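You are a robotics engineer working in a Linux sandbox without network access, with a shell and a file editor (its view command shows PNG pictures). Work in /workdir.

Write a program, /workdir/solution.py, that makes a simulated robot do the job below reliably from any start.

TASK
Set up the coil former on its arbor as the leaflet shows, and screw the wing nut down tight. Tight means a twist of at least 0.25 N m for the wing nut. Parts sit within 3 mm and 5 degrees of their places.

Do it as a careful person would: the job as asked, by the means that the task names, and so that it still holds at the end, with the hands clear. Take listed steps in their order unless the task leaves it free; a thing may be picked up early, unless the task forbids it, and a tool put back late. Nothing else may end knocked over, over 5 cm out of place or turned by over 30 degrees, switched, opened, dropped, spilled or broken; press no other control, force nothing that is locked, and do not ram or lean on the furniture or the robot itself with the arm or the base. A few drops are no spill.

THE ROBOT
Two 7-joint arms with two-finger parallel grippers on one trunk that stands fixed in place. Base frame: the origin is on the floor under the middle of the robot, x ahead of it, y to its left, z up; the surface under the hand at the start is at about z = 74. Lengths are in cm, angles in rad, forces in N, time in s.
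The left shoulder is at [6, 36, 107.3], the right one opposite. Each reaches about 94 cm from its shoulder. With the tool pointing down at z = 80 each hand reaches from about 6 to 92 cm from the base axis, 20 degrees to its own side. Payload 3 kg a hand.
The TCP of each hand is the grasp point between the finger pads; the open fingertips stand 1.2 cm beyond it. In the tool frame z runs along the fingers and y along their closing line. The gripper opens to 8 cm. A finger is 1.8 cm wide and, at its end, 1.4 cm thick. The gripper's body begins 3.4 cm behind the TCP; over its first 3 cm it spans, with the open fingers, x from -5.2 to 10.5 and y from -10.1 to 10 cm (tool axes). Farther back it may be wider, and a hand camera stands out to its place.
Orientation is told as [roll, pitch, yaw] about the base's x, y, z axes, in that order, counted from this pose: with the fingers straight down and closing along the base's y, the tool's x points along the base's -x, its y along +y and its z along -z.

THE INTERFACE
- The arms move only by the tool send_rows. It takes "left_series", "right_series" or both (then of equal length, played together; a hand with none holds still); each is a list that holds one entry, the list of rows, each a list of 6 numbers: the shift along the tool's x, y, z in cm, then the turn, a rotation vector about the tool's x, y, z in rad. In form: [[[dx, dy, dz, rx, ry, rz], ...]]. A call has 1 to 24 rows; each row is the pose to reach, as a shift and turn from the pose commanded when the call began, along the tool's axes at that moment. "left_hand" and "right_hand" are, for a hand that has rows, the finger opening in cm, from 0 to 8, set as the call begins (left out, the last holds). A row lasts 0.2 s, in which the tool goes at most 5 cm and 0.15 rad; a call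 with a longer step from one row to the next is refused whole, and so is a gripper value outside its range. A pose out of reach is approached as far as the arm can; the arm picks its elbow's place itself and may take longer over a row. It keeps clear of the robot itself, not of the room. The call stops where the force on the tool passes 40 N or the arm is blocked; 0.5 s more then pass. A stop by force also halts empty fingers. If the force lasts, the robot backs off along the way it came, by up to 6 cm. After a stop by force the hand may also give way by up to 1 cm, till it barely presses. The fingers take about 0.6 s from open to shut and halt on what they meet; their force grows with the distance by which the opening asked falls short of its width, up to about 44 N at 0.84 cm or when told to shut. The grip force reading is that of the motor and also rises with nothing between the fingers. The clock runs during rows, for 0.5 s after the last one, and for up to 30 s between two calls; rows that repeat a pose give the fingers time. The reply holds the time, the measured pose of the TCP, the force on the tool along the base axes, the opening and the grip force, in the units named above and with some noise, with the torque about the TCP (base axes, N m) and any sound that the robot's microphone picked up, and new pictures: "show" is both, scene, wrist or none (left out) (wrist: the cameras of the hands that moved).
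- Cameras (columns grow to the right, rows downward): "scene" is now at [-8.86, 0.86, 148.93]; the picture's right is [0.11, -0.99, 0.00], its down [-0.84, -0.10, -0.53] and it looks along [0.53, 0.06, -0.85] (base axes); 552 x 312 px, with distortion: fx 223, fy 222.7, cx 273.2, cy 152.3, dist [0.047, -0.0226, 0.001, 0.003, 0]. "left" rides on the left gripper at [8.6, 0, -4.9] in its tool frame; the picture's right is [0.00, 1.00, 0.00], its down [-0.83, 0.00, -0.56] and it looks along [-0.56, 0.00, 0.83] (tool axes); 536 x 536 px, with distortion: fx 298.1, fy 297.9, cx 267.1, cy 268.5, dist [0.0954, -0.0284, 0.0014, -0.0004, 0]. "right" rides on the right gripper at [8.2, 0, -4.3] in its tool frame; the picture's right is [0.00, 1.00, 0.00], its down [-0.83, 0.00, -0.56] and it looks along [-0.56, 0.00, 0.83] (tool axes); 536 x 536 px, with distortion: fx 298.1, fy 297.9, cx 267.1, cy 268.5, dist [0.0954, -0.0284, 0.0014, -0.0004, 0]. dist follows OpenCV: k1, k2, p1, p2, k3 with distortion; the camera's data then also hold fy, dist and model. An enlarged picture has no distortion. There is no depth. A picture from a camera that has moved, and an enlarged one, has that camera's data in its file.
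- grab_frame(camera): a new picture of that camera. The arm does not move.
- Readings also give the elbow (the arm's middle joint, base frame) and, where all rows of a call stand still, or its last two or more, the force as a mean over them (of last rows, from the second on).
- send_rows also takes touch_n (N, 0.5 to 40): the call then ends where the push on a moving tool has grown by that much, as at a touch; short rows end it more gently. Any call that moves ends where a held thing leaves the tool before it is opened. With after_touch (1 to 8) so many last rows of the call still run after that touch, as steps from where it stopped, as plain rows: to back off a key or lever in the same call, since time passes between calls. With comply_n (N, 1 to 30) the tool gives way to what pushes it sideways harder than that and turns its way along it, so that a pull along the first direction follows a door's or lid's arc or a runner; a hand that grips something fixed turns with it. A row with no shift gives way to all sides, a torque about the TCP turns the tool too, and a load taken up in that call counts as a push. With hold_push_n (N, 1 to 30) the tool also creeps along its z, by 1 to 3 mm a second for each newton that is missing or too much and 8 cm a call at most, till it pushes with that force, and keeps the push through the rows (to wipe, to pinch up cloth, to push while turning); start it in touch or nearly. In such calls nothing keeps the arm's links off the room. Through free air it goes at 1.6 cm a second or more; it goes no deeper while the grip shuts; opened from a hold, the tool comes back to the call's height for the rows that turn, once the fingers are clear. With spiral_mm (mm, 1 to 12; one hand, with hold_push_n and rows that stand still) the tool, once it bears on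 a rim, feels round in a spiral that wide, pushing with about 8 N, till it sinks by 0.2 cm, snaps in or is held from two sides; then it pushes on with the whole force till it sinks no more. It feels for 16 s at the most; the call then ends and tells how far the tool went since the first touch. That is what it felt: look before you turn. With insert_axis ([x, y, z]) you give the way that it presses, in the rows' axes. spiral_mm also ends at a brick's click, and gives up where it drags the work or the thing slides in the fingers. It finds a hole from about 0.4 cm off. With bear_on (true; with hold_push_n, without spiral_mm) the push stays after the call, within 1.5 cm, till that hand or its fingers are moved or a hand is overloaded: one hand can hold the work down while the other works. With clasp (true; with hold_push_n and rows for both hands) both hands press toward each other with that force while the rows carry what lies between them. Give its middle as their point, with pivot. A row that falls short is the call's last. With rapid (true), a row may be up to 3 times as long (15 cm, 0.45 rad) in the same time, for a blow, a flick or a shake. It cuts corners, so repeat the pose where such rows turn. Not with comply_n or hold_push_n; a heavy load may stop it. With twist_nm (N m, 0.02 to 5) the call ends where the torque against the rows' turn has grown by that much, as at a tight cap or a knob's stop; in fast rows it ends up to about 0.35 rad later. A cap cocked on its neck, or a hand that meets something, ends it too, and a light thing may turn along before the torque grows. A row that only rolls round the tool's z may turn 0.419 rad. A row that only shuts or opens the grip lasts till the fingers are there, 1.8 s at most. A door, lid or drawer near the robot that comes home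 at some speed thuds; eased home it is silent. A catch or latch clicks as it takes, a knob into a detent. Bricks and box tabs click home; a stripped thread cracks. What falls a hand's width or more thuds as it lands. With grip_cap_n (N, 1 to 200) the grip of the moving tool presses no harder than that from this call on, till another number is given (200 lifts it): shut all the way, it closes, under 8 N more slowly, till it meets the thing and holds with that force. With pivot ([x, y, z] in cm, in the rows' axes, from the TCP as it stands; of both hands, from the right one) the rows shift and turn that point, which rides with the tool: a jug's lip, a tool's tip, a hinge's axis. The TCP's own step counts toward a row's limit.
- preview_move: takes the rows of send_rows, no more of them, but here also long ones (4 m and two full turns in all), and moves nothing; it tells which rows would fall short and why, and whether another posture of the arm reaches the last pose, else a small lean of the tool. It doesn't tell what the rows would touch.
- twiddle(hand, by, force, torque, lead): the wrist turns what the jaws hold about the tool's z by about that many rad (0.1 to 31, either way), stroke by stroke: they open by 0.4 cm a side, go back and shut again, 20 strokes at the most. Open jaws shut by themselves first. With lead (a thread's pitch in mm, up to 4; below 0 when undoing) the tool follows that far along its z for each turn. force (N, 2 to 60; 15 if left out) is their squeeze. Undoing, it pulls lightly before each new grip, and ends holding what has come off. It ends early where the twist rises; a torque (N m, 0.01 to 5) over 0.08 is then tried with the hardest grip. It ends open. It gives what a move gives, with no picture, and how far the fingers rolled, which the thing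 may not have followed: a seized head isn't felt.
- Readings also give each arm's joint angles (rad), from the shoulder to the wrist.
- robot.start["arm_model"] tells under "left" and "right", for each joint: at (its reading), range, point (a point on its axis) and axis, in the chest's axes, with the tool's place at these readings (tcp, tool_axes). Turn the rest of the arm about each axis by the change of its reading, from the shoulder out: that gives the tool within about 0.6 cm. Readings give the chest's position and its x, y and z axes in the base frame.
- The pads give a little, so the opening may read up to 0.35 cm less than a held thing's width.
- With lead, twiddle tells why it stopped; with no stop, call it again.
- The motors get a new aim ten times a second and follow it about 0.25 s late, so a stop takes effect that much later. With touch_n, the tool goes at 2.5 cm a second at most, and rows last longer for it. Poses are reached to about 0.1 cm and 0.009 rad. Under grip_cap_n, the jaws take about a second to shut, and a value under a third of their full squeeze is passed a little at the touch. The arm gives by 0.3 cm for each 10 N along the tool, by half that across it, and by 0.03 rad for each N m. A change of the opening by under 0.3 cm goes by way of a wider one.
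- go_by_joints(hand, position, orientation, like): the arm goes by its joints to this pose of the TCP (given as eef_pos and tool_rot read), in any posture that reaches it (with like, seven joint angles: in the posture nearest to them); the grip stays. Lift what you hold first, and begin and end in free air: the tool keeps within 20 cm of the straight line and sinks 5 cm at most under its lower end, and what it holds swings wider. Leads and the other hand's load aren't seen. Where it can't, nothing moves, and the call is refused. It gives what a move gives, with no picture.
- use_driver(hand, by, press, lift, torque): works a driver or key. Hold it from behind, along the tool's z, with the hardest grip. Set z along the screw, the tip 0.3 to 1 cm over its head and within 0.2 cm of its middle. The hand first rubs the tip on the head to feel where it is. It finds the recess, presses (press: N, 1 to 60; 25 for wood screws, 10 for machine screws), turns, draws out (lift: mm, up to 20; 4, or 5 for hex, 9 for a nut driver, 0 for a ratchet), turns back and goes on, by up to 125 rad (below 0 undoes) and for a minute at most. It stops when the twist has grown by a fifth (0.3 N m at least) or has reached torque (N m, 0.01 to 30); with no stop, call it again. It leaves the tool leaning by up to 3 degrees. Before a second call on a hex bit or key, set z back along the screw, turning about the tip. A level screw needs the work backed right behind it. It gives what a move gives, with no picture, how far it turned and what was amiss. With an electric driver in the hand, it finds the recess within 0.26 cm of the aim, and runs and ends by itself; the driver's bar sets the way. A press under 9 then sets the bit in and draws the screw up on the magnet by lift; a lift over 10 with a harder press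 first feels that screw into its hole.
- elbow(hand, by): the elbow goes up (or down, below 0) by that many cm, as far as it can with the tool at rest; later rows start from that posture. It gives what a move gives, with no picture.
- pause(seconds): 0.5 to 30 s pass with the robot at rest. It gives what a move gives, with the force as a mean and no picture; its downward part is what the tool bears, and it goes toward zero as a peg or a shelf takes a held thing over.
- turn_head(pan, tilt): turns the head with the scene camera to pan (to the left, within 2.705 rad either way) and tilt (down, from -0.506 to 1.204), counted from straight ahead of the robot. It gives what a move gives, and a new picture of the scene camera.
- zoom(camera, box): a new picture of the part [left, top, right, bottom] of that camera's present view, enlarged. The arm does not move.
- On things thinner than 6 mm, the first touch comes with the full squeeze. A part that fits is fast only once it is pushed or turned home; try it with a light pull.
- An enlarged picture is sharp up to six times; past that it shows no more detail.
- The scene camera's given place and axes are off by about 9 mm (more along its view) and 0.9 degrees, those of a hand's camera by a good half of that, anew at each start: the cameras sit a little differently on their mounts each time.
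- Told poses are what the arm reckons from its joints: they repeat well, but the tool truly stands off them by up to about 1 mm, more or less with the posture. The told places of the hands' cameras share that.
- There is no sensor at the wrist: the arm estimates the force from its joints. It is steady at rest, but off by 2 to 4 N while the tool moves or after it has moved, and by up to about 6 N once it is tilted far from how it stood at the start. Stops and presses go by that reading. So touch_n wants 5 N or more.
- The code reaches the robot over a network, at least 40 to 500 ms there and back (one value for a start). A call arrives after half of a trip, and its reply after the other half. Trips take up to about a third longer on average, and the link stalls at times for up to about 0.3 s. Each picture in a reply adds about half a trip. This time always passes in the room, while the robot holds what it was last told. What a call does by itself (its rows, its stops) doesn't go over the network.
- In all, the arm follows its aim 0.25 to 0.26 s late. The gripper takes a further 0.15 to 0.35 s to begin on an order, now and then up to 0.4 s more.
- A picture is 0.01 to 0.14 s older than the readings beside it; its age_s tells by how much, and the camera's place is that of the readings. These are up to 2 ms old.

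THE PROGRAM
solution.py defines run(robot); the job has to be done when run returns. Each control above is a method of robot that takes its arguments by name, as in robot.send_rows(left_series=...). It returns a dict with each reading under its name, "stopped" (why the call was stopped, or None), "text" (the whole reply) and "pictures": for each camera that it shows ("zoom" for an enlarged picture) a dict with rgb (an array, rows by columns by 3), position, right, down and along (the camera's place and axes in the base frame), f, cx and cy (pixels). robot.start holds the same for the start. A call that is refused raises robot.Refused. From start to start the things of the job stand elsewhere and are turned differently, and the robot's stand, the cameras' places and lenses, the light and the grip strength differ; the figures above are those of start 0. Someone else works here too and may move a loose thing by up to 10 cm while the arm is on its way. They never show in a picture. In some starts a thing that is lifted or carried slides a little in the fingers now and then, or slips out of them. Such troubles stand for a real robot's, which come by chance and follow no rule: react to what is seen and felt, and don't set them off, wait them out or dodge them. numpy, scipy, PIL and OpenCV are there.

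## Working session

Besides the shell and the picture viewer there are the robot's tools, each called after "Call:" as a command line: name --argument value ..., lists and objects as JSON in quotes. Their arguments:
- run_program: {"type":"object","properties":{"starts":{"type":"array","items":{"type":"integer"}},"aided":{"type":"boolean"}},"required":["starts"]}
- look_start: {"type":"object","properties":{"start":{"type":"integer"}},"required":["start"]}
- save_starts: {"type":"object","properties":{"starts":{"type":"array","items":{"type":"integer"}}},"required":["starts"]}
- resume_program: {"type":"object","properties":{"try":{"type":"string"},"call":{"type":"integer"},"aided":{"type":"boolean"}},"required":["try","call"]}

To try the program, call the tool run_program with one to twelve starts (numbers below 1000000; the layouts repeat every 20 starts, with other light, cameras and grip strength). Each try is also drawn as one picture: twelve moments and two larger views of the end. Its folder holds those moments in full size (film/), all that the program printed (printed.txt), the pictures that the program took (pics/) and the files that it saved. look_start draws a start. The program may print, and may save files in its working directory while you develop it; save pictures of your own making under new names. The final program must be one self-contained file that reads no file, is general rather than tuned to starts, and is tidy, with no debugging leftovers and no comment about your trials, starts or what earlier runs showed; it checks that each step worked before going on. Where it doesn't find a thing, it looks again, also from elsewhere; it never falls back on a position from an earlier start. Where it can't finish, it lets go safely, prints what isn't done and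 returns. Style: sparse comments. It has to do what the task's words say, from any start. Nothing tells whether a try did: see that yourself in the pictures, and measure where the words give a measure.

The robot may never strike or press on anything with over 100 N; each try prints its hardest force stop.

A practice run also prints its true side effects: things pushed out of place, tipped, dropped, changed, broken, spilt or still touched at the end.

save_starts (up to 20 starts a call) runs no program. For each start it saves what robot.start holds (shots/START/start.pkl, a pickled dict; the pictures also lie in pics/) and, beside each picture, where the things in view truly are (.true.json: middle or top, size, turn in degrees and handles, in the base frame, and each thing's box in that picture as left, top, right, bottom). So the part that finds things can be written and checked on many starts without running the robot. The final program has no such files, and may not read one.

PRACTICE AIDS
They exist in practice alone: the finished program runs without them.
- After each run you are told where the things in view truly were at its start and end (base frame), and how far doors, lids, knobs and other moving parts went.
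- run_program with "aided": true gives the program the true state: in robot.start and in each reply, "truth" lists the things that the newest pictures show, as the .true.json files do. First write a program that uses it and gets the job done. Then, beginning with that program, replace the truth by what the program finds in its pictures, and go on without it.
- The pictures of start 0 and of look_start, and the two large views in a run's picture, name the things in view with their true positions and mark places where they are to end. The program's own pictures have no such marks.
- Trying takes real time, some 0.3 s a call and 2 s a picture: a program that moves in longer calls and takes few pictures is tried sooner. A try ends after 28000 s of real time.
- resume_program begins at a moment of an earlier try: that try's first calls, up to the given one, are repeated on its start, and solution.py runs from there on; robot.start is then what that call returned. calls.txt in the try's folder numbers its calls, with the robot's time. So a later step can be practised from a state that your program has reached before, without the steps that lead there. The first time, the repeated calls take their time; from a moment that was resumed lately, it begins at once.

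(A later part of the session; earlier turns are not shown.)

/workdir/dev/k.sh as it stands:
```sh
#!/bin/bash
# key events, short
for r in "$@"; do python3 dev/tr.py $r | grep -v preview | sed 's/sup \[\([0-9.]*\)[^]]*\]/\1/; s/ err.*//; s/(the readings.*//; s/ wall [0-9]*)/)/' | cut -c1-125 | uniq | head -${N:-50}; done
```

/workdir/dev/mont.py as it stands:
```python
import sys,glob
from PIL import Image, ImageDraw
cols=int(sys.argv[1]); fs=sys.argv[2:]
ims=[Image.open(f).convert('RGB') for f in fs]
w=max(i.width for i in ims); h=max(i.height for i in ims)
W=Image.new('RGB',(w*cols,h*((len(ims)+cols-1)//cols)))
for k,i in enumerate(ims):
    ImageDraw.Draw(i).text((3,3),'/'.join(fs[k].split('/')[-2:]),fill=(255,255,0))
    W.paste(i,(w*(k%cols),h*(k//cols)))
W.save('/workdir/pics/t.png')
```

Call:
run_program --starts '[32,33,34,35,36,37,38,39,12,14,16,19]' --aided true

```text
start 32: the program ran to its end; ended at 1143 s after 606 calls; force stops 1, the hardest at 40 N; side effects: none; picture: runs/027_start32/film.png
truly, at the start (base frame, cm): former cheek middle [40.9, 15.2, 75.9], turned -80.0 degrees; large former block middle [38.7, -6.7, 74.8], turned 72.0 degrees; former cheek middle [49.5, 17.0, 75.9], turned -78.0 degrees; small former block middle [55.1, -8.2, 74.8], turned -103.0 degrees; former cheek middle [58.1, 18.8, 75.9], turned -76.0 degrees; clamp collar middle [46.7, -5.9, 74.5], turned 132.0 degrees; wing nut middle [36.6, -17.5, 75.2], turned -102.0 degrees; coil former leaflet middle [77.7, 9.3, 87.3], turned -91.0 degrees; cheek rest middle [49.5, 17.0, 74.8], turned -78.0 degrees; scrap tray middle [58.5, 43.0, 75.2], turned -90.0 degrees; clutch spindle middle [56.0, 57.3, 79.6], turned -90.0 degrees; gear cover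 middle [56.0, 59.0, 79.8], turned -90.0 degrees
truly, at the end (base frame, cm): former cheek middle [56.0, 4.0, 80.5], turned -90.0 degrees; large former block middle [56.0, 4.0, 79.5], turned 90.0 degrees; former cheek middle [56.0, 4.0, 78.4], turned -90.0 degrees; small former block middle [56.0, 4.0, 81.6], turned -90.0 degrees; former cheek middle [56.0, 4.0, 82.6], turned -90.0 degrees; clamp collar middle [56.0, 4.0, 83.4], turned 127.0 degrees; wing nut middle [56.0, 4.0, 85.1], turned -155.0 degrees; gear cover middle [56.0, 59.0, 79.8], turned -90.0 degrees; clutch spindle middle [56.0, 57.3, 79.6], turned -90.0 degrees; scrap tray middle [58.5, 43.0, 75.2], turned -90.0 degrees
Trouble: the large block slipped out of the fingers.
Trouble: the cheek slipped out of the fingers.
Trouble: the collar slipped out of the fingers.
Trouble: the collar is not where it was.
Trouble: the fingers missed the wing nut.
Trouble: the wing nut slipped out of the fingers.
The wing nut took a twist of 0.59 N m.
Done: the former is built and the wing nut is tight.

start 33: the program ran to its end; ended at 543 s after 368 calls; force stops 0; side effects: none; picture: runs/027_start33/film.png
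truly, at the start (base frame, cm): former cheek middle [54.3, 21.6, 75.9], turned -110.0 degrees; large former block middle [75.9, -19.8, 74.8], turned -116.0 degrees; former cheek middle [62.6, 18.9, 75.9], turned -108.0 degrees; small former block middle [57.4, -5.5, 74.8], turned -134.0 degrees; former cheek middle [71.0, 16.1, 75.9], turned -106.0 degrees; clamp collar middle [60.3, -13.8, 74.5], turned 106.0 degrees; wing nut middle [64.3, -25.1, 75.2], turned -22.0 degrees; cheek rest middle [62.6, 18.9, 74.8], turned -108.0 degrees; clutch spindle middle [71.0, 52.3, 79.6], turned -90.0 degrees; scrap tray middle [73.5, 38.0, 75.2], turned -90.0 degrees; gear cover middle [71.0, 54.0, 79.8], turned -90.0 degrees
truly, at the end (base frame, cm): former cheek middle [54.3, 21.6, 75.9], turned -110.0 degrees; large former block middle [71.0, -1.0, 79.5], turned -90.0 degrees; former cheek middle [71.0, -1.0, 80.5], turned -90.0 degrees; small former block middle [81.9, 4.5, 75.4], turned -87.0 degrees; former cheek middle [71.0, -1.0, 78.4], turned -90.0 degrees; clamp collar middle [60.3, -13.8, 74.5], turned 106.0 degrees; wing nut middle [64.3, -25.1, 75.2], turned -22.0 degrees
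Trouble: the cheek slipped out of the fingers.
Trouble: the small block slipped out of the fingers.
Trouble: the small block was not found.
Trouble: the small block was not found.
Trouble: the left hand did not get to its place (out of reach).
Trouble: the left hand did not get to its place (out of reach).
Trouble: the left hand did not get to its place (out of reach).
Trouble: the left hand did not get to its place (out of reach).
Trouble: the left hand did not get to its place (out of reach).
Trouble: the left hand did not get to its place (out of reach).
Not done: small block, cheek, collar, wing nut.

start 34: the program ran to its end; ended at 1049 s after 599 calls; force stops 1, the hardest at 40 N; side effects: none; picture: runs/027_start34/film.png
truly, at the start (base frame, cm): former cheek middle [35.6, 14.1, 75.9], turned -66.0 degrees; large former block middle [33.9, -4.1, 74.8], turned 144.0 degrees; former cheek middle [43.5, 17.9, 75.9], turned -64.0 degrees; small former block middle [42.1, -17.7, 74.8], turned 9.0 degrees; former cheek middle [51.5, 21.7, 75.9], turned -62.0 degrees; clamp collar middle [54.0, -0.8, 74.5], turned 50.0 degrees; wing nut middle [51.6, -10.7, 75.2], turned 90.0 degrees; coil former leaflet middle [68.4, -1.0, 87.3], turned -90.0 degrees; cheek rest middle [43.5, 17.9, 74.8], turned -64.0 degrees; scrap tray middle [48.5, 38.0, 75.2], turned -90.0 degrees; clutch spindle middle [46.0, 52.3, 79.6], turned -90.0 degrees; gear cover middle [46.0, 54.0, 79.8], turned -90.0 degrees
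truly, at the end (base frame, cm): former cheek middle [46.0, -1.0, 78.4], turned -90.0 degrees; former cheek middle [46.0, -1.0, 80.5], turned -90.0 degrees; former cheek middle [46.0, -1.0, 82.6], turned -90.0 degrees; clamp collar middle [46.0, -1.0, 83.4], turned 95.0 degrees; wing nut middle [44.4, -13.1, 74.8], turned 30.0 degrees; gear cover middle [46.0, 54.0, 79.8], turned -90.0 degrees; scrap tray middle [48.5, 38.0, 75.2], turned -90.0 degrees; new gear middle [47.0, 68.5, 77.0], turned -90.0 degrees; gear block middle [47.0, 68.5, 74.9], turned -90.0 degrees; gearbox leaflet middle [68.4, 54.0, 87.3], turned -90.0 degrees
Trouble: the small block slipped out of the fingers.
Trouble: the cheek slipped out of the fingers.
Trouble: the wing nut slipped out of the fingers.
Trouble: the fingers missed the wing nut.
Trouble: the fingers missed the wing nut.
Trouble: the fingers missed the wing nut.
Trouble: the fingers missed the wing nut.
Not done: wing nut.

start 35: the program ran to its end; ended at 1100 s after 600 calls; force stops 0; side effects: none; picture: runs/027_start35/film.png
truly, at the start (base frame, cm): former cheek middle [33.8, 32.7, 75.9], turned -83.0 degrees; large former block middle [45.1, -9.5, 74.8], turned 160.0 degrees; former cheek middle [42.5, 34.0, 75.9], turned -81.0 degrees; small former block middle [33.2, 21.0, 74.8], turned -169.0 degrees; former cheek middle [51.2, 35.4, 75.9], turned -79.0 degrees; clamp collar middle [42.7, 21.7, 74.5], turned -85.0 degrees; wing nut middle [34.4, 0.8, 75.2], turned 120.0 degrees; clutch spindle middle [51.0, 67.3, 79.6], turned -90.0 degrees; gear cover middle [51.0, 69.0, 79.8], turned -90.0 degrees; scrap tray middle [53.5, 53.0, 75.2], turned -90.0 degrees; stripped gear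 middle [51.0, 69.7, 78.6], turned -90.0 degrees; cheek rest middle [42.5, 34.0, 74.8], turned -81.0 degrees; coil former leaflet middle [71.4, 11.4, 87.3], turned -91.0 degrees; gearbox leaflet middle [73.4, 69.0, 87.3], turned -90.0 degrees
truly, at the end (base frame, cm): former cheek middle [51.0, 14.0, 82.6], turned -90.0 degrees; large former block middle [51.0, 14.0, 79.5], turned 90.0 degrees; former cheek middle [51.0, 14.0, 80.5], turned -90.0 degrees; small former block middle [51.0, 14.0, 81.6], turned -90.0 degrees; former cheek middle [51.0, 14.0, 78.4], turned -90.0 degrees; clamp collar middle [51.0, 14.0, 83.4], turned -85.0 degrees; wing nut middle [39.5, 11.0, 75.0], turned 93.0 degrees; gear cover middle [51.0, 69.0, 79.8], turned -90.0 degrees; cheek rest middle [42.5, 34.0, 74.8], turned -81.0 degrees; scrap tray middle [53.5, 53.0, 75.2], turned -90.0 degrees
Trouble: the cheek slipped out of the fingers.
Trouble: the large block slipped out of the fingers.
Trouble: the cheek slipped out of the fingers.
Trouble: the wing nut slipped out of the fingers.
Not done: wing nut.

start 36: the program ran to its end; ended at 677 s after 391 calls; force stops 1, the hardest at 40 N; side effects: none; picture: runs/027_start36/film.png
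truly, at the start (base frame, cm): former cheek middle [34.4, 18.9, 75.9], turned -95.0 degrees; large former block middle [47.1, -20.7, 74.8], turned 60.0 degrees; former cheek middle [43.2, 18.4, 75.9], turned -93.0 degrees; small former block middle [58.9, -1.6, 74.8], turned 91.0 degrees; former cheek middle [52.0, 17.9, 75.9], turned -91.0 degrees; clamp collar middle [39.8, -5.0, 74.5], turned 104.0 degrees; wing nut middle [37.3, -21.1, 75.2], turned -178.0 degrees; scrap tray middle [53.5, 38.0, 75.2], turned -90.0 degrees; clutch spindle middle [51.0, 52.3, 79.6], turned -90.0 degrees; gear cover middle [51.0, 54.0, 79.8], turned -90.0 degrees; coil former leaflet middle [72.1, -3.0, 87.3], turned -91.0 degrees; gearbox leaflet middle [73.4, 54.0, 87.3], turned -90.0 degrees; stripped gear middle [51.0, 54.7, 78.6], turned -90.0 degrees; cheek rest middle [43.2, 18.4, 74.8], turned -93.0 degrees
truly, at the end (base frame, cm): former cheek middle [51.0, -1.0, 82.6], turned -90.0 degrees; former cheek middle [51.0, -1.0, 80.5], turned -90.0 degrees; former cheek middle [51.0, -1.0, 78.4], turned -90.0 degrees; clamp collar middle [51.0, -1.0, 83.4], turned 103.0 degrees; wing nut middle [51.0, -1.0, 85.1], turned 180.0 degrees; gear cover middle [51.0, 54.0, 79.8], turned -90.0 degrees; new gear middle [52.0, 68.5, 77.0], turned -90.0 degrees; scrap tray middle [53.5, 38.0, 75.2], turned -90.0 degrees; gear block middle [52.0, 68.5, 74.9], turned -90.0 degrees
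Trouble: the collar slipped out of the fingers.
Trouble: the fingers missed the wing nut.
The wing nut took a twist of 0.74 N m.
Done: the former is built and the wing nut is tight.

start 37: the program ran to its end; ended at 876 s after 570 calls; force stops 0; side effects: none; picture: runs/027_start37/film.png
truly, at the start (base frame, cm): former cheek middle [43.1, 19.7, 75.9], turned -90.0 degrees; large former block middle [41.0, -11.2, 74.8], turned -149.0 degrees; former cheek middle [51.9, 20.1, 75.9], turned -88.0 degrees; small former block middle [47.0, -23.4, 74.8], turned -82.0 degrees; former cheek middle [60.7, 20.4, 75.9], turned -86.0 degrees; clamp collar middle [43.7, 5.6, 74.5], turned 87.0 degrees; wing nut middle [60.2, 9.8, 75.2], turned 63.0 degrees; clutch spindle middle [56.0, 52.3, 79.6], turned -90.0 degrees; gear cover middle [56.0, 54.0, 79.8], turned -90.0 degrees; stripped gear middle [56.0, 54.7, 78.6], turned -90.0 degrees; scrap tray middle [58.5, 38.0, 75.2], turned -90.0 degrees; gearbox leaflet middle [78.4, 54.0, 87.3], turned -90.0 degrees; cheek rest middle [51.9, 20.1, 74.8], turned -88.0 degrees; new gear middle [57.0, 68.5, 77.0], turned -90.0 degrees; gear block middle [57.0, 68.5, 74.9], turned -90.0 degrees
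truly, at the end (base frame, cm): former cheek middle [56.0, -1.0, 82.6], turned -90.0 degrees; large former block middle [56.0, -1.0, 79.5], turned -90.0 degrees; former cheek middle [56.0, -1.0, 78.4], turned -90.0 degrees; former cheek middle [56.0, -1.0, 80.5], turned -90.0 degrees; clamp collar middle [56.0, -1.0, 83.4], turned -153.0 degrees; wing nut middle [56.0, -1.0, 85.1], turned 11.0 degrees; gear cover middle [56.0, 54.0, 79.8], turned -90.0 degrees; clutch spindle middle [56.0, 52.3, 79.6], turned -90.0 degrees
Trouble: the cheek slipped out of the fingers.
Trouble: the cheek slipped out of the fingers.
Trouble: the cheek slipped out of the fingers.
Trouble: row 14 steps farther than a row can; nothing moved.
Trouble: the large block slipped out of the fingers.
Trouble: the cheek slipped out of the fingers.
Trouble: the cheek slipped out of the fingers.
Trouble: the collar slipped out of the fingers.
Trouble: the collar slipped out of the fingers.
The wing nut took a twist of 0.52 N m.
Done: the former is built and the wing nut is tight.

start 38: the program ran to its end; ended at 553 s after 352 calls; force stops 0; side effects: none; picture: runs/027_start38/film.png
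truly, at the start (base frame, cm): former cheek middle [62.7, 17.2, 75.9], turned -132.0 degrees; large former block middle [52.5, 8.8, 74.8], turned -45.0 degrees; former cheek middle [69.4, 11.5, 75.9], turned -130.0 degrees; small former block middle [39.0, -4.5, 74.8], turned 116.0 degrees; former cheek middle [76.2, 5.9, 75.9], turned -128.0 degrees; clamp collar middle [60.1, -14.6, 74.5], turned 53.0 degrees; wing nut middle [47.5, -12.2, 75.2], turned 110.0 degrees; coil former leaflet middle [79.2, -15.6, 87.3], turned -134.0 degrees; cheek rest middle [69.4, 11.5, 74.8], turned -130.0 degrees
truly, at the end (base frame, cm): former cheek middle [63.7, -1.4, 82.6], turned -135.0 degrees; former cheek middle [63.7, -1.4, 78.4], turned -135.0 degrees; small former block middle [63.7, -1.4, 81.6], turned 45.0 degrees; former cheek middle [63.7, -1.4, 80.5], turned -135.0 degrees; clamp collar middle [63.7, -1.5, 83.4], turned 53.0 degrees; wing nut middle [63.6, -1.4, 85.1], turned 27.0 degrees
Trouble: the large block slipped out of the fingers.
Trouble: the cheek slipped out of the fingers.
The wing nut took a twist of 0.74 N m.
Done: the former is built and the wing nut is tight.

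start 39: the program ran to its end; ended at 485 s after 307 calls; force stops 0; side effects: none; picture: runs/027_start39/film.png
truly, at the start (base frame, cm): former cheek middle [34.0, 15.3, 75.9], turned -80.0 degrees; large former block middle [34.2, -8.3, 74.8], turned 40.0 degrees; former cheek middle [42.6, 17.2, 75.9], turned -78.0 degrees; small former block middle [37.2, -21.6, 74.8], turned -88.0 degrees; former cheek middle [51.2, 19.0, 75.9], turned -76.0 degrees; clamp collar middle [54.5, 5.1, 74.5], turned -113.0 degrees; wing nut middle [54.7, -9.6, 75.2], turned 88.0 degrees; coil former leaflet middle [68.4, -1.0, 87.3], turned -90.0 degrees; scrap tray middle [48.5, 38.0, 75.2], turned -90.0 degrees; clutch spindle middle [46.0, 52.3, 79.6], turned -90.0 degrees; cheek rest middle [42.6, 17.2, 74.8], turned -78.0 degrees; gear cover middle [46.0, 54.0, 79.8], turned -90.0 degrees; gearbox leaflet middle [68.4, 54.0, 87.3], turned -90.0 degrees
truly, at the end (base frame, cm): former cheek middle [46.0, -1.0, 80.5], turned -90.0 degrees; large former block middle [46.0, -1.0, 79.5], turned 90.0 degrees; former cheek middle [46.0, -1.0, 78.4], turned -90.0 degrees; small former block middle [46.0, -1.0, 81.6], turned -90.0 degrees; former cheek middle [46.0, -1.0, 82.6], turned -90.0 degrees; clamp collar middle [46.0, -1.0, 83.4], turned -113.0 degrees; wing nut middle [46.0, -1.0, 85.1], turned 13.0 degrees; gear cover middle [46.0, 54.0, 79.8], turned -90.0 degrees; clutch spindle middle [46.0, 52.3, 79.6], turned -90.0 degrees; scrap tray middle [48.5, 38.0, 75.2], turned -90.0 degrees; new gear middle [47.0, 68.5, 77.0], turned -90.0 degrees; gear block middle [47.0, 68.5, 74.9], turned -90.0 degrees; gearbox leaflet middle [68.4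, 54.0, 87.3], turned -90.0 degrees
Trouble: the cheek slipped out of the fingers.
The wing nut took a twist of 0.84 N m.
Done: the former is built and the wing nut is tight.

start 12: the program ran to its end; ended at 877 s after 540 calls; force stops 0; side effects: none; picture: runs/027_start12/film.png
truly, at the start (base frame, cm): former cheek middle [40.9, 15.2, 75.9], turned -80.0 degrees; large former block middle [38.7, -6.7, 74.8], turned 72.0 degrees; former cheek middle [49.5, 17.0, 75.9], turned -78.0 degrees; small former block middle [55.1, -8.2, 74.8], turned -103.0 degrees; former cheek middle [58.1, 18.8, 75.9], turned -76.0 degrees; clamp collar middle [46.7, -5.9, 74.5], turned 132.0 degrees; wing nut middle [36.6, -17.5, 75.2], turned -102.0 degrees; scrap tray middle [58.5, 43.0, 75.2], turned -90.0 degrees; clutch spindle middle [56.0, 57.3, 79.6], turned -90.0 degrees; gear cover middle [56.0, 59.0, 79.8], turned -90.0 degrees; stripped gear middle [56.0, 59.7, 78.6], turned -90.0 degrees; cheek rest middle [49.5, 17.0, 74.8], turned -78.0 degrees; gearbox leaflet middle [78.3, 59.0, 87.3], turned -90.0 degrees; new gear middle [57.0, 73.5, 77.0], turned -90.0 degrees; coil former leaflet middle [77.7, 9.3, 87.3], turned -91.0 degrees; gear block middle [57.0, 73.5, 74.9], turned -90.0 degrees
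truly, at the end (base frame, cm): former cheek middle [56.0, 4.0, 82.6], turned -90.0 degrees; large former block middle [56.0, 4.0, 79.5], turned -90.0 degrees; former cheek middle [56.0, 4.0, 78.4], turned -90.0 degrees; small former block middle [56.0, 4.0, 81.6], turned -90.0 degrees; former cheek middle [56.0, 4.0, 80.5], turned -90.0 degrees; clamp collar middle [56.0, 4.0, 83.4], turned 132.0 degrees; wing nut middle [56.0, 4.0, 85.1], turned -172.0 degrees; gear cover middle [56.0, 59.0, 79.8], turned -90.0 degrees; scrap tray middle [58.5, 43.0, 75.2], turned -90.0 degrees
Trouble: the cheek slipped out of the fingers.
Trouble: the large block slipped out of the fingers.
Trouble: the small block is not where it was.
Trouble: the small block slipped out of the fingers.
The wing nut took a twist of 0.72 N m.
Done: the former is built and the wing nut is tight.

start 14: the program ran to its end; ended at 618 s after 386 calls; force stops 0; side effects: none; picture: runs/027_start14/film.png
truly, at the start (base frame, cm): former cheek middle [35.6, 14.1, 75.9], turned -66.0 degrees; large former block middle [33.9, -4.1, 74.8], turned 144.0 degrees; former cheek middle [43.5, 17.9, 75.9], turned -64.0 degrees; small former block middle [42.1, -17.7, 74.8], turned 9.0 degrees; former cheek middle [51.5, 21.7, 75.9], turned -62.0 degrees; clamp collar middle [54.0, -0.8, 74.5], turned 50.0 degrees; wing nut middle [51.6, -10.7, 75.2], turned 90.0 degrees; coil former leaflet middle [68.4, -1.0, 87.3], turned -90.0 degrees; scrap tray middle [48.5, 38.0, 75.2], turned -90.0 degrees; clutch spindle middle [46.0, 52.3, 79.6], turned -90.0 degrees; cheek rest middle [43.5, 17.9, 74.8], turned -64.0 degrees; gear cover middle [46.0, 54.0, 79.8], turned -90.0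 degrees; stripped gear middle [46.0, 54.7, 78.6], turned -90.0 degrees; gearbox leaflet middle [68.4, 54.0, 87.3], turned -90.0 degrees
truly, at the end (base frame, cm): former cheek middle [46.0, -1.0, 78.4], turned -90.0 degrees; large former block middle [46.0, -1.0, 79.5], turned 90.0 degrees; former cheek middle [46.0, -1.0, 80.5], turned -90.0 degrees; small former block middle [46.0, -1.0, 81.6], turned 90.0 degrees; former cheek middle [46.0, -1.0, 82.6], turned 90.0 degrees; clamp collar middle [46.0, -1.0, 83.4], turned 95.0 degrees; wing nut middle [46.0, -1.0, 85.1], turned 99.0 degrees; gear cover middle [46.0, 54.0, 79.8], turned -90.0 degrees; clutch spindle middle [46.0, 52.3, 79.6], turned -90.0 degrees; scrap tray middle [48.5, 38.0, 75.2], turned -90.0 degrees; new gear middle [47.0, 68.5, 77.0], turned -90.0 degrees; gear block middle [47.0, 68.5, 74.9], turned -90.0 degrees; gearbox leaflet middle [68.4, 54.0, 87.3], turned -90.0 degrees
Trouble: the large block slipped out of the fingers.
Trouble: the cheek slipped out of the fingers.
Trouble: the wing nut slipped out of the fingers.
The wing nut took a twist of 0.90 N m.
Done: the former is built and the wing nut is tight.

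start 16: the program ran to its end; ended at 747 s after 450 calls; force stops 0; side effects: none; picture: runs/027_start16/film.png
truly, at the start (base frame, cm): former cheek middle [34.4, 18.9, 75.9], turned -95.0 degrees; large former block middle [47.1, -20.7, 74.8], turned 60.0 degrees; former cheek middle [43.2, 18.4, 75.9], turned -93.0 degrees; small former block middle [58.9, -1.6, 74.8], turned 91.0 degrees; former cheek middle [52.0, 17.9, 75.9], turned -91.0 degrees; clamp collar middle [39.8, -5.0, 74.5], turned 104.0 degrees; wing nut middle [37.3, -21.1, 75.2], turned -178.0 degrees; coil former leaflet middle [72.1, -3.0, 87.3], turned -91.0 degrees; cheek rest middle [43.2, 18.4, 74.8], turned -93.0 degrees; scrap tray middle [53.5, 38.0, 75.2], turned -90.0 degrees; clutch spindle middle [51.0, 52.3, 79.6], turned -90.0 degrees; gear cover middle [51.0, 54.0, 79.8], turned -90.0 degrees
truly, at the end (base frame, cm): former cheek middle [51.0, -1.0, 82.6], turned -90.0 degrees; large former block middle [51.0, -1.0, 79.5], turned 90.0 degrees; former cheek middle [51.0, -1.0, 80.5], turned -90.0 degrees; small former block middle [51.0, -1.0, 81.6], turned 90.0 degrees; former cheek middle [51.0, -1.0, 78.4], turned -90.0 degrees; clamp collar middle [51.0, -1.0, 83.4], turned 148.0 degrees; wing nut middle [51.0, -1.0, 85.1], turned -176.0 degrees; gear cover middle [51.0, 54.0, 79.8], turned -90.0 degrees; scrap tray middle [53.5, 38.0, 75.2], turned -90.0 degrees; new gear middle [52.0, 68.5, 77.0], turned -90.0 degrees; gear block middle [52.0, 68.5, 74.9], turned -90.0 degrees
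Trouble: the cheek slipped out of the fingers.
Trouble: the small block slipped out of the fingers.
Trouble: the collar slipped out of the fingers.
The wing nut took a twist of 0.85 N m.
Done: the former is built and the wing nut is tight.

start 19: the program ran to its end; ended at 831 s after 411 calls; force stops 0; side effects: none; picture: runs/027_start19/film.png
truly, at the start (base frame, cm): former cheek middle [34.0, 15.3, 75.9], turned -80.0 degrees; large former block middle [34.2, -8.3, 74.8], turned 40.0 degrees; former cheek middle [42.6, 17.2, 75.9], turned -78.0 degrees; small former block middle [37.2, -21.6, 74.8], turned -88.0 degrees; former cheek middle [51.2, 19.0, 75.9], turned -76.0 degrees; clamp collar middle [54.5, 5.1, 74.5], turned -113.0 degrees; wing nut middle [54.7, -9.6, 75.2], turned 88.0 degrees; coil former leaflet middle [68.4, -1.0, 87.3], turned -90.0 degrees; gearbox leaflet middle [68.4, 54.0, 87.3], turned -90.0 degrees; scrap tray middle [48.5, 38.0, 75.2], turned -90.0 degrees; clutch spindle middle [46.0, 52.3, 79.6], turned -90.0 degrees; gear cover middle [46.0, 54.0, 79.8], turned -90.0 degrees; stripped gear middle [46.0, 54.7, 78.6], turned -90.0 degrees; cheek rest middle [42.6, 17.2, 74.8], turned -78.0 degrees
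truly, at the end (base frame, cm): former cheek middle [46.0, -1.0, 80.5], turned -90.0 degrees; former cheek middle [46.0, -1.0, 78.4], turned -90.0 degrees; former cheek middle [46.0, -1.0, 82.6], turned -90.0 degrees; clamp collar middle [46.0, -1.0, 83.4], turned -110.0 degrees; wing nut middle [46.0, -1.0, 85.1], turned -173.0 degrees; gear cover middle [46.0, 54.0, 79.8], turned -90.0 degrees; clutch spindle middle [46.0, 52.3, 79.6], turned -90.0 degrees; scrap tray middle [48.5, 38.0, 75.2], turned -90.0 degrees; new gear middle [47.0, 68.5, 77.0], turned -90.0 degrees; gear block middle [47.0, 68.5, 74.9], turned -90.0 degrees; gearbox leaflet middle [68.4, 54.0, 87.3], turned -90.0 degrees
Trouble: the small block slipped out of the fingers.
Trouble: the cheek slipped out of the fingers.
Trouble: the wing nut slipped out of the fingers.
The wing nut took a twist of 0.74 N m.
Done: the former is built and the wing nut is tight.
```

```bash
cd /workdir; dev/k.sh runs/027_start33 runs/027_start34 runs/027_start35
```

```text
== runs/027_start33
#103 TESTDROP cheek [-8.78 -3.78 13.09] yaw 3.00 tilt 3.14
#125 f034_cheek True 0.74 [-11.54 -5.2 1.08] yaw 0.38 tilt 0.19
#157 TESTDROP small block [ 0.1 0.16 13.85] yaw 3.14 tilt 3.05
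#178 f044_small True 0.49 [-17.27 -9.16 1.85] yaw 1.26 tilt 1.20
#178 nudge small block (built 3)
#203 f048_small False 0.29 [-2.66 5.42 8.79] yaw 0.14 tilt 1.41
#213 Trouble: the small block was not found.
#229 f055_small False 0.29 [-2.64 5.56 8.63] yaw 0.09 tilt 1.41
#235 Trouble: the small block was not found.
#255 Trouble: the left hand did not get to its place (out of reach).
#274 Trouble: the left hand did not get to its place (out of reach).
#292 f069_small False 0.26 [-16.21 -7.73 4.85] yaw 1.29 tilt 1.76
#303 Trouble: the left hand did not get to its place (out of reach).
#321 f073_small False 0.26 [-18.69 -7.03 2.76] yaw 1.30 tilt 1.32
#332 Trouble: the left hand did not get to its place (out of reach).
#349 Trouble: the left hand did not get to its place (out of reach).
#366 Trouble: the left hand did not get to its place (out of reach).
#368 Not done: small block, cheek, collar, wing nut.
#368 cpu 48.262639619 wall 1030.825432062149
== runs/027_start34
#54 lay_down (built 0)
#68 f019_collar True 0.91 [ 11.98 -11.97 0.1 ] yaw -2.85 tilt 0.00
#128 TESTDROP small block [ 9.25 -2.17 11.45] yaw -0.77 tilt 3.14
#146 f038_small True 0.89 [ 8.79 -2.16 0.09] yaw -1.15 tilt 0.00
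#155 lay_down (built 3)
#169 f041_small True 0.86 [ 3.05 -12.03 0.05] yaw -1.14 tilt 0.00
#200 TESTDROP cheek [-0.01 -0.06 13.1 ] yaw -0.00 tilt 3.09
#218 f051_cheek True 0.83 [ 0.04 -0. 8.45] yaw -3.13 tilt 0.01
#245 TESTDROP wing nut [ 6.45 3.73 13.55] yaw 0.60 tilt 3.14
#262 f059_wing True 0.8 [5.46 7.81 1.05] yaw -0.66 tilt 1.56
#262 nudge wing nut (built 6)
#283 f061_wing True 0.83 [6.84 8.53 1.1 ] yaw 1.94 tilt 1.57
#283 nudge wing nut (built 6)
#308 f063_wing True 0.8 [8.46 9.24 1.57] yaw -1.41 tilt 2.16
#308 nudge wing nut (built 6)
#329 f065_wing True 0.84 [13.08 6.63 1.61] yaw 1.94 tilt 2.16
#338 Trouble: the fingers missed the wing nut.
#351 f068_wing True 0.8 [12.65 7.97 1.09] yaw 1.67 tilt 1.58
#351 nudge wing nut (built 6)
#373 f070_wing True 0.84 [11.4 6.61 1.06] yaw -1.23 tilt 1.57
#373 nudge wing nut (built 6)
#394 f072_wing True 0.85 [13.59 4.67 1.08] yaw -1.86 tilt 1.58
#405 Trouble: the fingers missed the wing nut.
#420 f075_wing True 0.74 [11.62 4.81 1.57] yaw -0.77 tilt 2.17
#430 lay_down (built 6)
#445 f077_wing True 0.33 [12.76 -6.07 1.07] yaw -1.57 tilt 1.58
#455 lay_down (built 6)
#470 f079_wing True 0.29 [12.57 -5.96 1.09] yaw -1.57 tilt 1.60
#478 lay_down (built 6)
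#493 f081_wing True 0.29 [12.67 -5.94 1.08] yaw 1.58 tilt 1.57
#501 lay_down (built 6)
#516 f083_wing True 0.3 [12.69 -6. 1.08] yaw 1.57 tilt 1.58
#524 lay_down (built 6)
#539 f085_wing True 0.29 [12.56 -6.27 1.1 ] yaw -1.58 tilt 1.59
#548 Trouble: the fingers missed the wing nut.
#562 f088_wing True 0.78 [ 9.4 -5.15 1.03] yaw -0.09 tilt 1.57
  #572 r n4  -> [ 9.21 -6.77  2.07]  row 1 : the force on the tool passed its limit at 40 N 
#573 Trouble: the fingers missed the wing nut.
#587 f091_wing True 0.83 [ 8.23 -3.95 1.07] yaw -0.49 tilt 1.57
#587 nudge wing nut (built 6)
#599 Not done: wing nut.
#599 cpu 108.10895711 wall 1970.590652704239
== runs/027_start35
  #56 l n14  -> [-13.12   0.03  12.54]  row 10 : the held thing left the tool
#77 f026_cheek True 0.79 [-14.14 0.12 1.64] yaw -3.02 tilt 2.95
#103 TESTDROP large block [ 9.43 -2.37 14.05] yaw -2.66 tilt 3.14
#124 f038_large True 0.92 [11.79 -2.93 0.1 ] yaw -2.55 tilt 0.00
#188 TESTDROP cheek [-0.5 -0.21 13.04] yaw 0.01 tilt 3.06
#206 f056_cheek True 0.68 [ -6.89 -14.07 0.1 ] yaw 2.72 tilt 0.01
#250 TESTDROP wing nut [ 1.54 -1.87 14.1 ] yaw 0.50 tilt 3.14
#265 f068_wing True 0.79 [ 3.03 -9.27 1.08] yaw 2.18 tilt 1.57
#265 nudge wing nut (built 6)
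#284 f070_wing True 0.74 [ 0.54 -12.08 1.05] yaw 2.32 tilt 1.57
#292 lay_down (built 6)
#306 f072_wing True 0.11 [ 4.27 -11.2 1.61] yaw 3.06 tilt 2.16
#314 lay_down (built 6)
#328 f074_wing True 0.27 [ 3.16 -12.66 1.08] yaw 3.14 tilt 1.58
#336 lay_down (built 6)
#350 f076_wing True 0.22 [ 2.95 -12.46 1.09] yaw 3.14 tilt 1.58
#358 lay_down (built 6)
#372 f078_wing True 0.29 [ 3.04 -12.69 1.09] yaw 3.14 tilt 1.58
#380 lay_down (built 6)
#394 f080_wing True 0.25 [ 2.97 -12.6 1.09] yaw 3.14 tilt 1.58
#404 lay_down (built 6)
#418 f082_wing True 0.34 [ 3.02 -12.55 1.07] yaw 0.01 tilt 1.58
#426 lay_down (built 6)
#440 f084_wing True 0.33 [ 2.96 -12.59 1.11] yaw 0.01 tilt 1.58
#448 lay_down (built 6)
#462 f086_wing True 0.35 [ 3.08 -12.58 1.07] yaw -3.13 tilt 1.58
#470 lay_down (built 6)
#484 f088_wing True 0.34 [ 3.07 -12.51 1.08] yaw 0.03 tilt 1.58
#492 lay_down (built 6)
#506 f090_wing True 0.35 [ 3.04 -12.55 1.08] yaw -3.11 tilt 1.57
#514 lay_down (built 6)
#528 f092_wing True 0.34 [ 3.03 -12.62 1.05] yaw -3.12 tilt 1.58
#536 lay_down (built 6)
#551 f094_wing True 0.34 [ 2.98 -12.6 1.09] yaw -3.11 tilt 1.58
#559 lay_down (built 6)
#573 f096_wing True 0.34 [ 3.04 -12.63 1.08] yaw -3.11 tilt 1.58
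#583 lay_down (built 6)
#597 f098_wing True 0.28 [ 3.03 -12.7 1.07] yaw -3.10 tilt 1.58
#600 Not done: wing nut.
#600 cpu 114.112878918 wall 2001.1892461776733
```

```bash
cd /workdir && python3 dev/tr.py runs/027_start35 284 360 200 | grep -v "h: 8.0\|n2 ->\|preview" | cut -c1-150 | head -60
```

```text
EXAMINE f070_examine_wing True sup [0.74, 0.74, 0.73, 0.74, 0.74] [ 0.54 -12.08 1.05] yaw 2.32 tilt 1.57 err [ 0.2 -0.05 -0.01] yaw -0.3 tt 90
relocate wing nut (built 6 wall 1075)
pick wing nut (built 6 wall 1075)
 #287 t528.8 r n7 {h: 5.658569893580141} -> [ 0.93 -11.83 15.57] [-0.003, 0.224, 2.323] F[-2.1, 0.2, 0.4] Mz -0.08 w5.7 g0.1 q3 0.4 
 #288 t530.5 r n4 -> [ 0.85 -11.82 8.85] [0.004, 0.218, 2.323] F[-0.5, 0.7, 1.5] Mz 0.04 w5.7 g0.1 q3 0.4 
 f071_confirm_wing sup 0.85 [ 0.58 -12.07 1.08] yaw 2.32 tilt 1.57 moved [-0.03 0.02 0.03] err [ 0.21 -0.08 0.01] yaw -0.2 tt 90
 #290 t532.8 r n3 -> [ 0.92 -11.78 6.95] [0.004, 0.218, 2.321] F[-1.6, -0.1, -1.0] Mz -0.12 w5.7 g0.1 q3 0.3 
 #291 t536.4 r n13 {touch_n: 9} -> [ 0.95 -11.78 1.88] [0.011, 0.215, 2.325] F[-1.7, -0.4, -0.1] Mz -0.05 w5.7 g0.0 q3 0.3 
 #292 t538.8 r n4 {h: 0.0} -> [ 0.84 -11.72 2.24] [0.001, 0.215, 2.322] F[-0.2, 0.9, 7.6] Mz -0.03 w2.15 g22.3 q3 0.3 
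lay_down (built 6 wall 1095)
 #294 t541.0 r n4 -> [ 3.07 -12.25 3.05] [0.009, 0.215, 2.325] F[0.1, -0.9, 0.3] Mz -0.02 w2.15 g21.6 q3 0.3 
 #295 t542.9 r n5 {touch_n: 7} -> [ 2.87 -12.24 2.27] [0.002, 0.218, 2.323] F[0.2, 0.5, 1.3] Mz -0.16 w2.15 g21.7 q3 0.3 STOP row 5 (right hand): touc
 #296 t545.1 r n4 {h: 3.3499999999999996} -> [ 2.87 -12.23 2.27] [0.002, 0.218, 2.323] F[0.7, -0.1, 0.9] Mz -0.17 w3.34 g0.2 q3 0.3 
 #297 t547.6 r n8 -> [ 2.84 -12.22 15.49] [0.002, 0.218, 2.323] F[1.1, 0.0, -0.1] Mz -0.06 w3.34 g0.0 q3 0.4 
EXAMINE f072_examine_wing True sup [0.11, 0.77, 0.77, 0.77, 0.77, 0.77] [ 4.27 -11.2 1.61] yaw 3.06 tilt 2.16 err [ 0.14 -0.08 0.07] yaw 0.1 tt 124
relocate wing nut (built 6 wall 1136)
pick wing nut (built 6 wall 1136)
 #309 t570.9 r n16 {h: 6.400000000000001} -> [ 4.27 -10.02 15.6 ] [0.0, 0.004, -0.087] F[0.4, 0.0, 0.7] Mz 0.0 w6.35 g0.1 q3 0.1 
 #310 t572.7 r n4 -> [ 4.31 -9.97 8.09] [0.002, -0.004, -0.085] F[0.0, 1.1, 0.4] Mz -0.09 w6.35 g0.0 q3 0.1 
 f073_confirm_wing sup 0.78 [ 4.27 -11.24 1.61] yaw 3.06 tilt 2.16 moved [-0. -0.02 -0.03] err [ 0.11 -0.08 0.08] yaw 0.2 tt 124
 #312 t575.0 r n3 -> [ 4.31 -10.01 6.18] [0.009, 0.0, -0.087] F[-1.7, 0.9, 0.9] Mz -0.08 w6.35 g0.0 q3 0.1 
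 #313 t578.4 r n12 {touch_n: 9} -> [ 4.33 -9.98 1.34] [0.007, 0.0, -0.087] F[0.7, 0.0, 4.3] Mz 0.03 w6.35 g0.0 q3 0.1 
 #314 t580.5 r n4 {h: 0.0} -> [ 4.29 -10.01 1.33] [0.003, -0.003, -0.082] F[-1.5, 1.2, 5.1] Mz -0.13 w4.9 g21.9 q3 0.1 
lay_down (built 6 wall 1161)
 #316 t583.4 r n7 -> [ 3.08 -11.28 2.86] [0.005, -0.407, -0.087] F[0.8, 0.9, -2.1] Mz -0.25 w4.9 g21.9 q3 -0.4 
 #317 t585.8 r n6 {touch_n: 7} -> [ 3. -11.3 1.73] [0.005, -0.407, -0.079] F[0.2, 0.3, 1.6] Mz -0.11 w4.88 g22.2 q3 -0.4 STOP row 6 (right hand): touc
 #318 t588.0 r n4 {h: 6.08} -> [ 3. -11.3 1.73] [0.005, -0.407, -0.079] F[0.3, 1.2, 0.7] Mz -0.12 w6.08 g0.0 q3 -0.4 
 #319 t590.6 r n8 -> [ 3.04 -11.29 15.49] [0.005, -0.405, -0.079] F[-1.1, 0.9, -0.4] Mz -0.09 w6.08 g0.1 q3 -0.4 
EXAMINE f074_examine_wing True sup [0.27, 0.79, 0.78, 0.78, 0.79, 0.78] [ 3.16 -12.66 1.08] yaw 3.14 tilt 1.58 err [ 0.1 -0.09 0. ] yaw -0.1 tt 90
relocate wing nut (built 6 wall 1205)
pick wing nut (built 6 wall 1205)
 #331 t611.3 r n15 {h: 6.400000000000001} -> [ 3.17 -11.15 15.5 ] [0.005, 0.218, 0.002] F[-0.9, -1.1, 2.0] Mz -0.21 w6.38 g0.0 q3 -0.2 
 #332 t613.0 r n4 -> [ 3.13 -11.17 8.45] [-0.003, 0.216, 0.0] F[-1.7, 0.7, 1.9] Mz 0.01 w6.38 g0.1 q3 -0.2 
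 f075_confirm_wing sup 0.82 [ 3.18 -12.68 1.12] yaw -3.14 tilt 1.57 moved [-0.01 0.04 -0.02] err [ 0.08 -0.1 0.05] yaw 0.1 tt 90
 #334 t615.3 r n3 -> [ 3.07 -11.11 6.43] [-0.01, 0.221, -0.005] F[-2.3, 0.5, 2.2] Mz -0.08 w6.38 g0.1 q3 -0.2 
 #335 t618.7 r n12 {touch_n: 9} -> [ 3.16 -11.23 1.55] [-0.009, 0.215, -0.002] F[-1.6, 0.7, 2.0] Mz 0.07 w6.38 g0.0 q3 -0.2 
 #336 t620.9 r n4 {h: 0.0} -> [ 3.15 -11.23 1.55] [-0.009, 0.215, -0.002] F[-0.5, 0.3, 1.4] Mz 0.1 w4.87 g21.8 q3 -0.2 
lay_down (built 6 wall 1252)
 #338 t623.1 r n4 -> [ 3.01 -11.07 2.94] [-0.007, 0.213, -0.002] F[-0.7, -0.3, 2.0] Mz -0.01 w4.87 g21.6 q3 -0.2 
 #339 t625.5 r n7 {touch_n: 7} -> [ 2.91 -11.01 1.52] [0.004, 0.214, 0.0] F[-1.9, -1.1, 3.9] Mz 0.01 w4.87 g21.5 q3 -0.2 
 #340 t627.4 r n4 {h: 6.07} -> [ 2.92 -11.01 1.47] [0.002, 0.213, 0.0] F[-0.4, -0.8, 3.5] Mz -0.07 w6.07 g0.2 q3 -0.2 
 #341 t630.2 r n9 -> [ 2.89 -11.09 15.47] [0.005, 0.213, 0.0] F[-0.3, -0.1, 1.2] Mz -0.12 w6.07 g0.1 q3 -0.2 
EXAMINE f076_examine_wing True sup [0.22, 0.74, 0.74, 0.74, 0.74, 0.74] [ 2.95 -12.46 1.09] yaw 3.14 tilt 1.58 err [ 0.09 -0.08 0. ] yaw -0.4 tt 90
relocate wing nut (built 6 wall 1308)
pick wing nut (built 6 wall 1308)
 #353 t650.3 r n15 {h: 6.400000000000001} -> [ 2.85 -10.96 15.55] [0.005, 0.22, -0.004] F[0.6, 1.1, 2.1] Mz 0.17 w6.37 g0.0 q3 -0.3 
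 #354 t652.0 r n4 -> [ 2.95 -10.95 8.65] [-0.004, 0.22, -0.008] F[-0.1, 1.2, 0.7] Mz 0.03 w6.37 g0.1 q3 -0.2 
 f077_confirm_wing sup 0.83 [ 2.95 -12.48 1.13] yaw 3.14 tilt 1.58 moved [ 0. 0.04 -0.01] err [ 0.08 -0.08 0.05] yaw -0.2 tt 90
 #356 t654.2 r n3 -> [ 2.96 -10.99 6.67] [0.007, 0.213, -0.007] F[-0.1, 0.7, 2.4] Mz -0.01 w6.37 g0.2 q3 -0.2 
 #357 t657.5 r n12 {touch_n: 9} -> [ 2.88 -10.91 1.71] [0.0, 0.211, -0.002] F[-0.7, -0.3, 1.6] Mz 0.04 w6.37 g0.0 q3 -0.2 
 #358 t659.7 r n4 {h: 0.0} -> [ 2.87 -10.91 1.71] [0.0, 0.211, -0.002] F[-0.5, 0.5, 1.2] Mz 0.08 w4.85 g22.2 q3 -0.2 
lay_down (built 6 wall 1347)
 #360 t662.0 r n4 -> [ 2.9 -11.14 3.11] [0.0, 0.211, -0.002] F[0.0, -0.9, 0.4] Mz -0.04 w4.85 g21.6 q3 -0.2 
```

```bash
cd /workdir && python3 dev/mont.py 2 runs/027_start35/f076_examine_wing.jpg runs/027_start34/f065_examine_wing.jpg runs/027_start34/f072_examine_wing.jpg runs/027_start34/f088_examine_wing.jpg
```

```text
(no output)
```

View /workdir/pics/t.png

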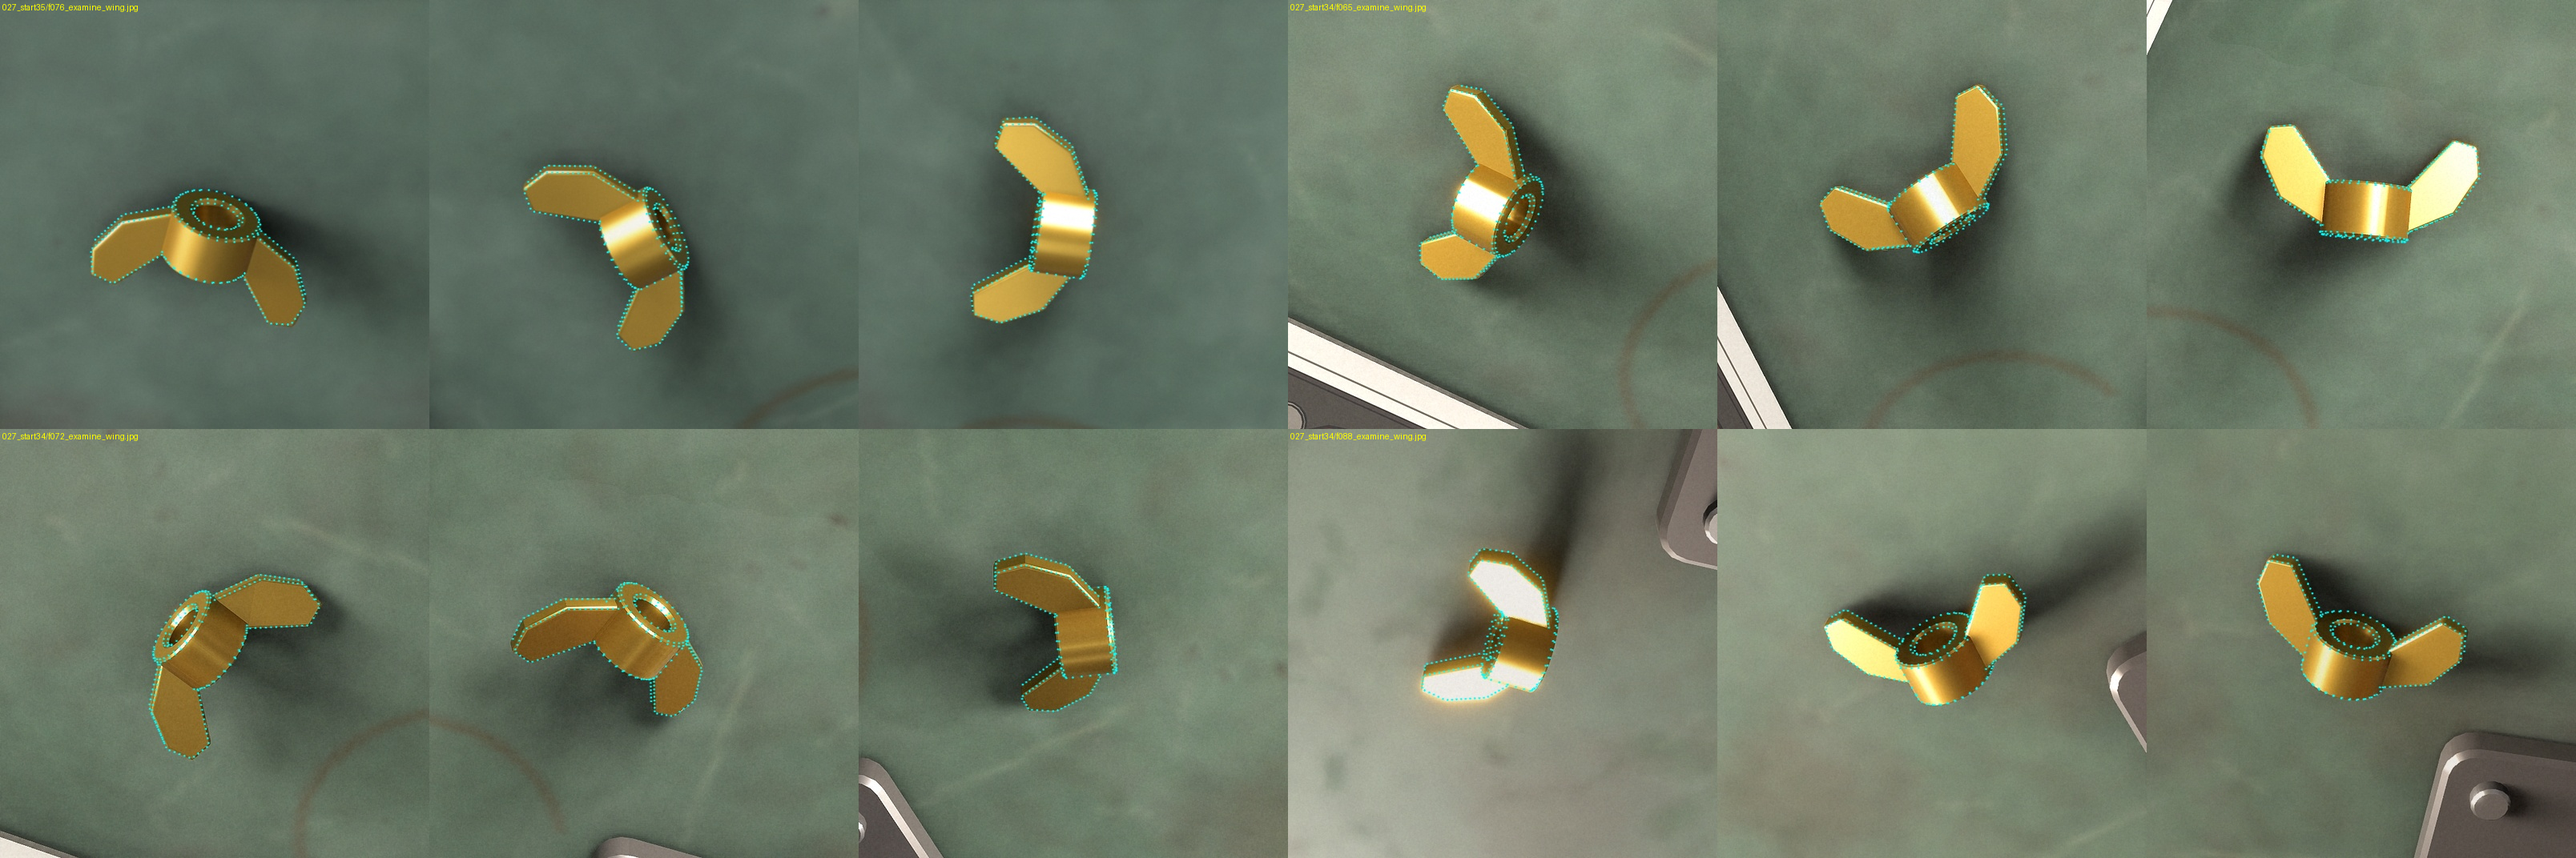

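```bash
cd /workdir && grep "strays" runs/027_start33/trace.txt | cut -c1-150 | head -20; python3 dev/tr.py runs/027_start33 244 256 | cut -c1-200; python3 dev/mont.py 2 $(ls runs/027_start33/f0*_strays_small.jpg | head -5) runs/027_start33/f044_examine_small.jpg
```

```text
   f033_strays_cheek [array([-9.4, -4.6]), array([-16.2,  -6.7]), array([-5.2, -1.6]), array([0., 0.])]
   f043_strays_small [array([-12.9,  -6.4]), array([0., 0.])]
   f047_strays_small [array([0., 0.])]
   f049_strays_small [array([0., 0.])]
   f050_strays_small [array([-2.1,  9.7]), array([0., 0.])]
   f054_strays_small [array([-1.9, 10.2]), array([0., 0.])]
   f056_strays_small [array([0., 0.])]
   f057_strays_small [array([-2.1,  9.9]), array([0., 0.])]
   f061_strays_small [array([-2.1, 10.1]), array([0., 0.])]
   f065_strays_small [array([-2.1, 10. ]), array([0., 0.])]
   f068_strays_small [array([-2., 10.]), array([-13. ,  -6.6]), array([0., 0.])]
   f072_strays_small [array([-2., 10.]), array([-13. ,  -6.8]), array([0., 0.])]
   f076_strays_small [array([-2. , 10.2]), array([0., 0.])]
   f079_strays_small [array([-2. , 10.1]), array([0., 0.])]
 #245 t372.4 r n3 -> [ 1.35 -7.69 35.04] [0.0, 0.501, 0.11] F[0.5, -0.3, -0.3] Mz 0.03 w8.0 g0.1 q3 0.3 
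 #246 t377.2 r n15 -> [ 48.99 -36.12 38.08] [-0.002, 0.0, -0.005] F[-1.4, 0.5, 0.0] Mz -0.03 w8.0 g0.0 q3 -0.2 
 #251 t381.3 l n16 {h: 8.0} -> [-5.85 -0.17 27.98] [0.003, 0.045, -1.499] F[-0.3, -0.3, 0.3] Mz 0.0 w7.96 g0.2 q3 -1.8 
 #253 t384.6 l n13 {h: 8.0} -> [ 0.02 -6.1 27.68] [0.004, 0.052, -0.01] F[0.9, -0.7, 1.7] Mz -0.01 w7.96 g0.0 q3 -1.7 
 #255 t385.8 l n8 {h: 8.0} -> [ 0.2 -5.89 27.71] [0.0, 0.051, 0.051] F[0.7, 0.5, 1.2] Mz 0.03 w7.96 g0.0 q3 -1.6 
Trouble: the left hand did not get to its place (out of reach).
get_bearings (built 3 wall 808)
search (built 3 wall 808)
 #256 t386.6 l n5 -> [ 0.22 -5.95 28.25] [0.0, 0.05, 0.049] F[0.9, -1.2, 0.5] Mz -0.02 w7.96 g0.1 q3 -1.6 
```

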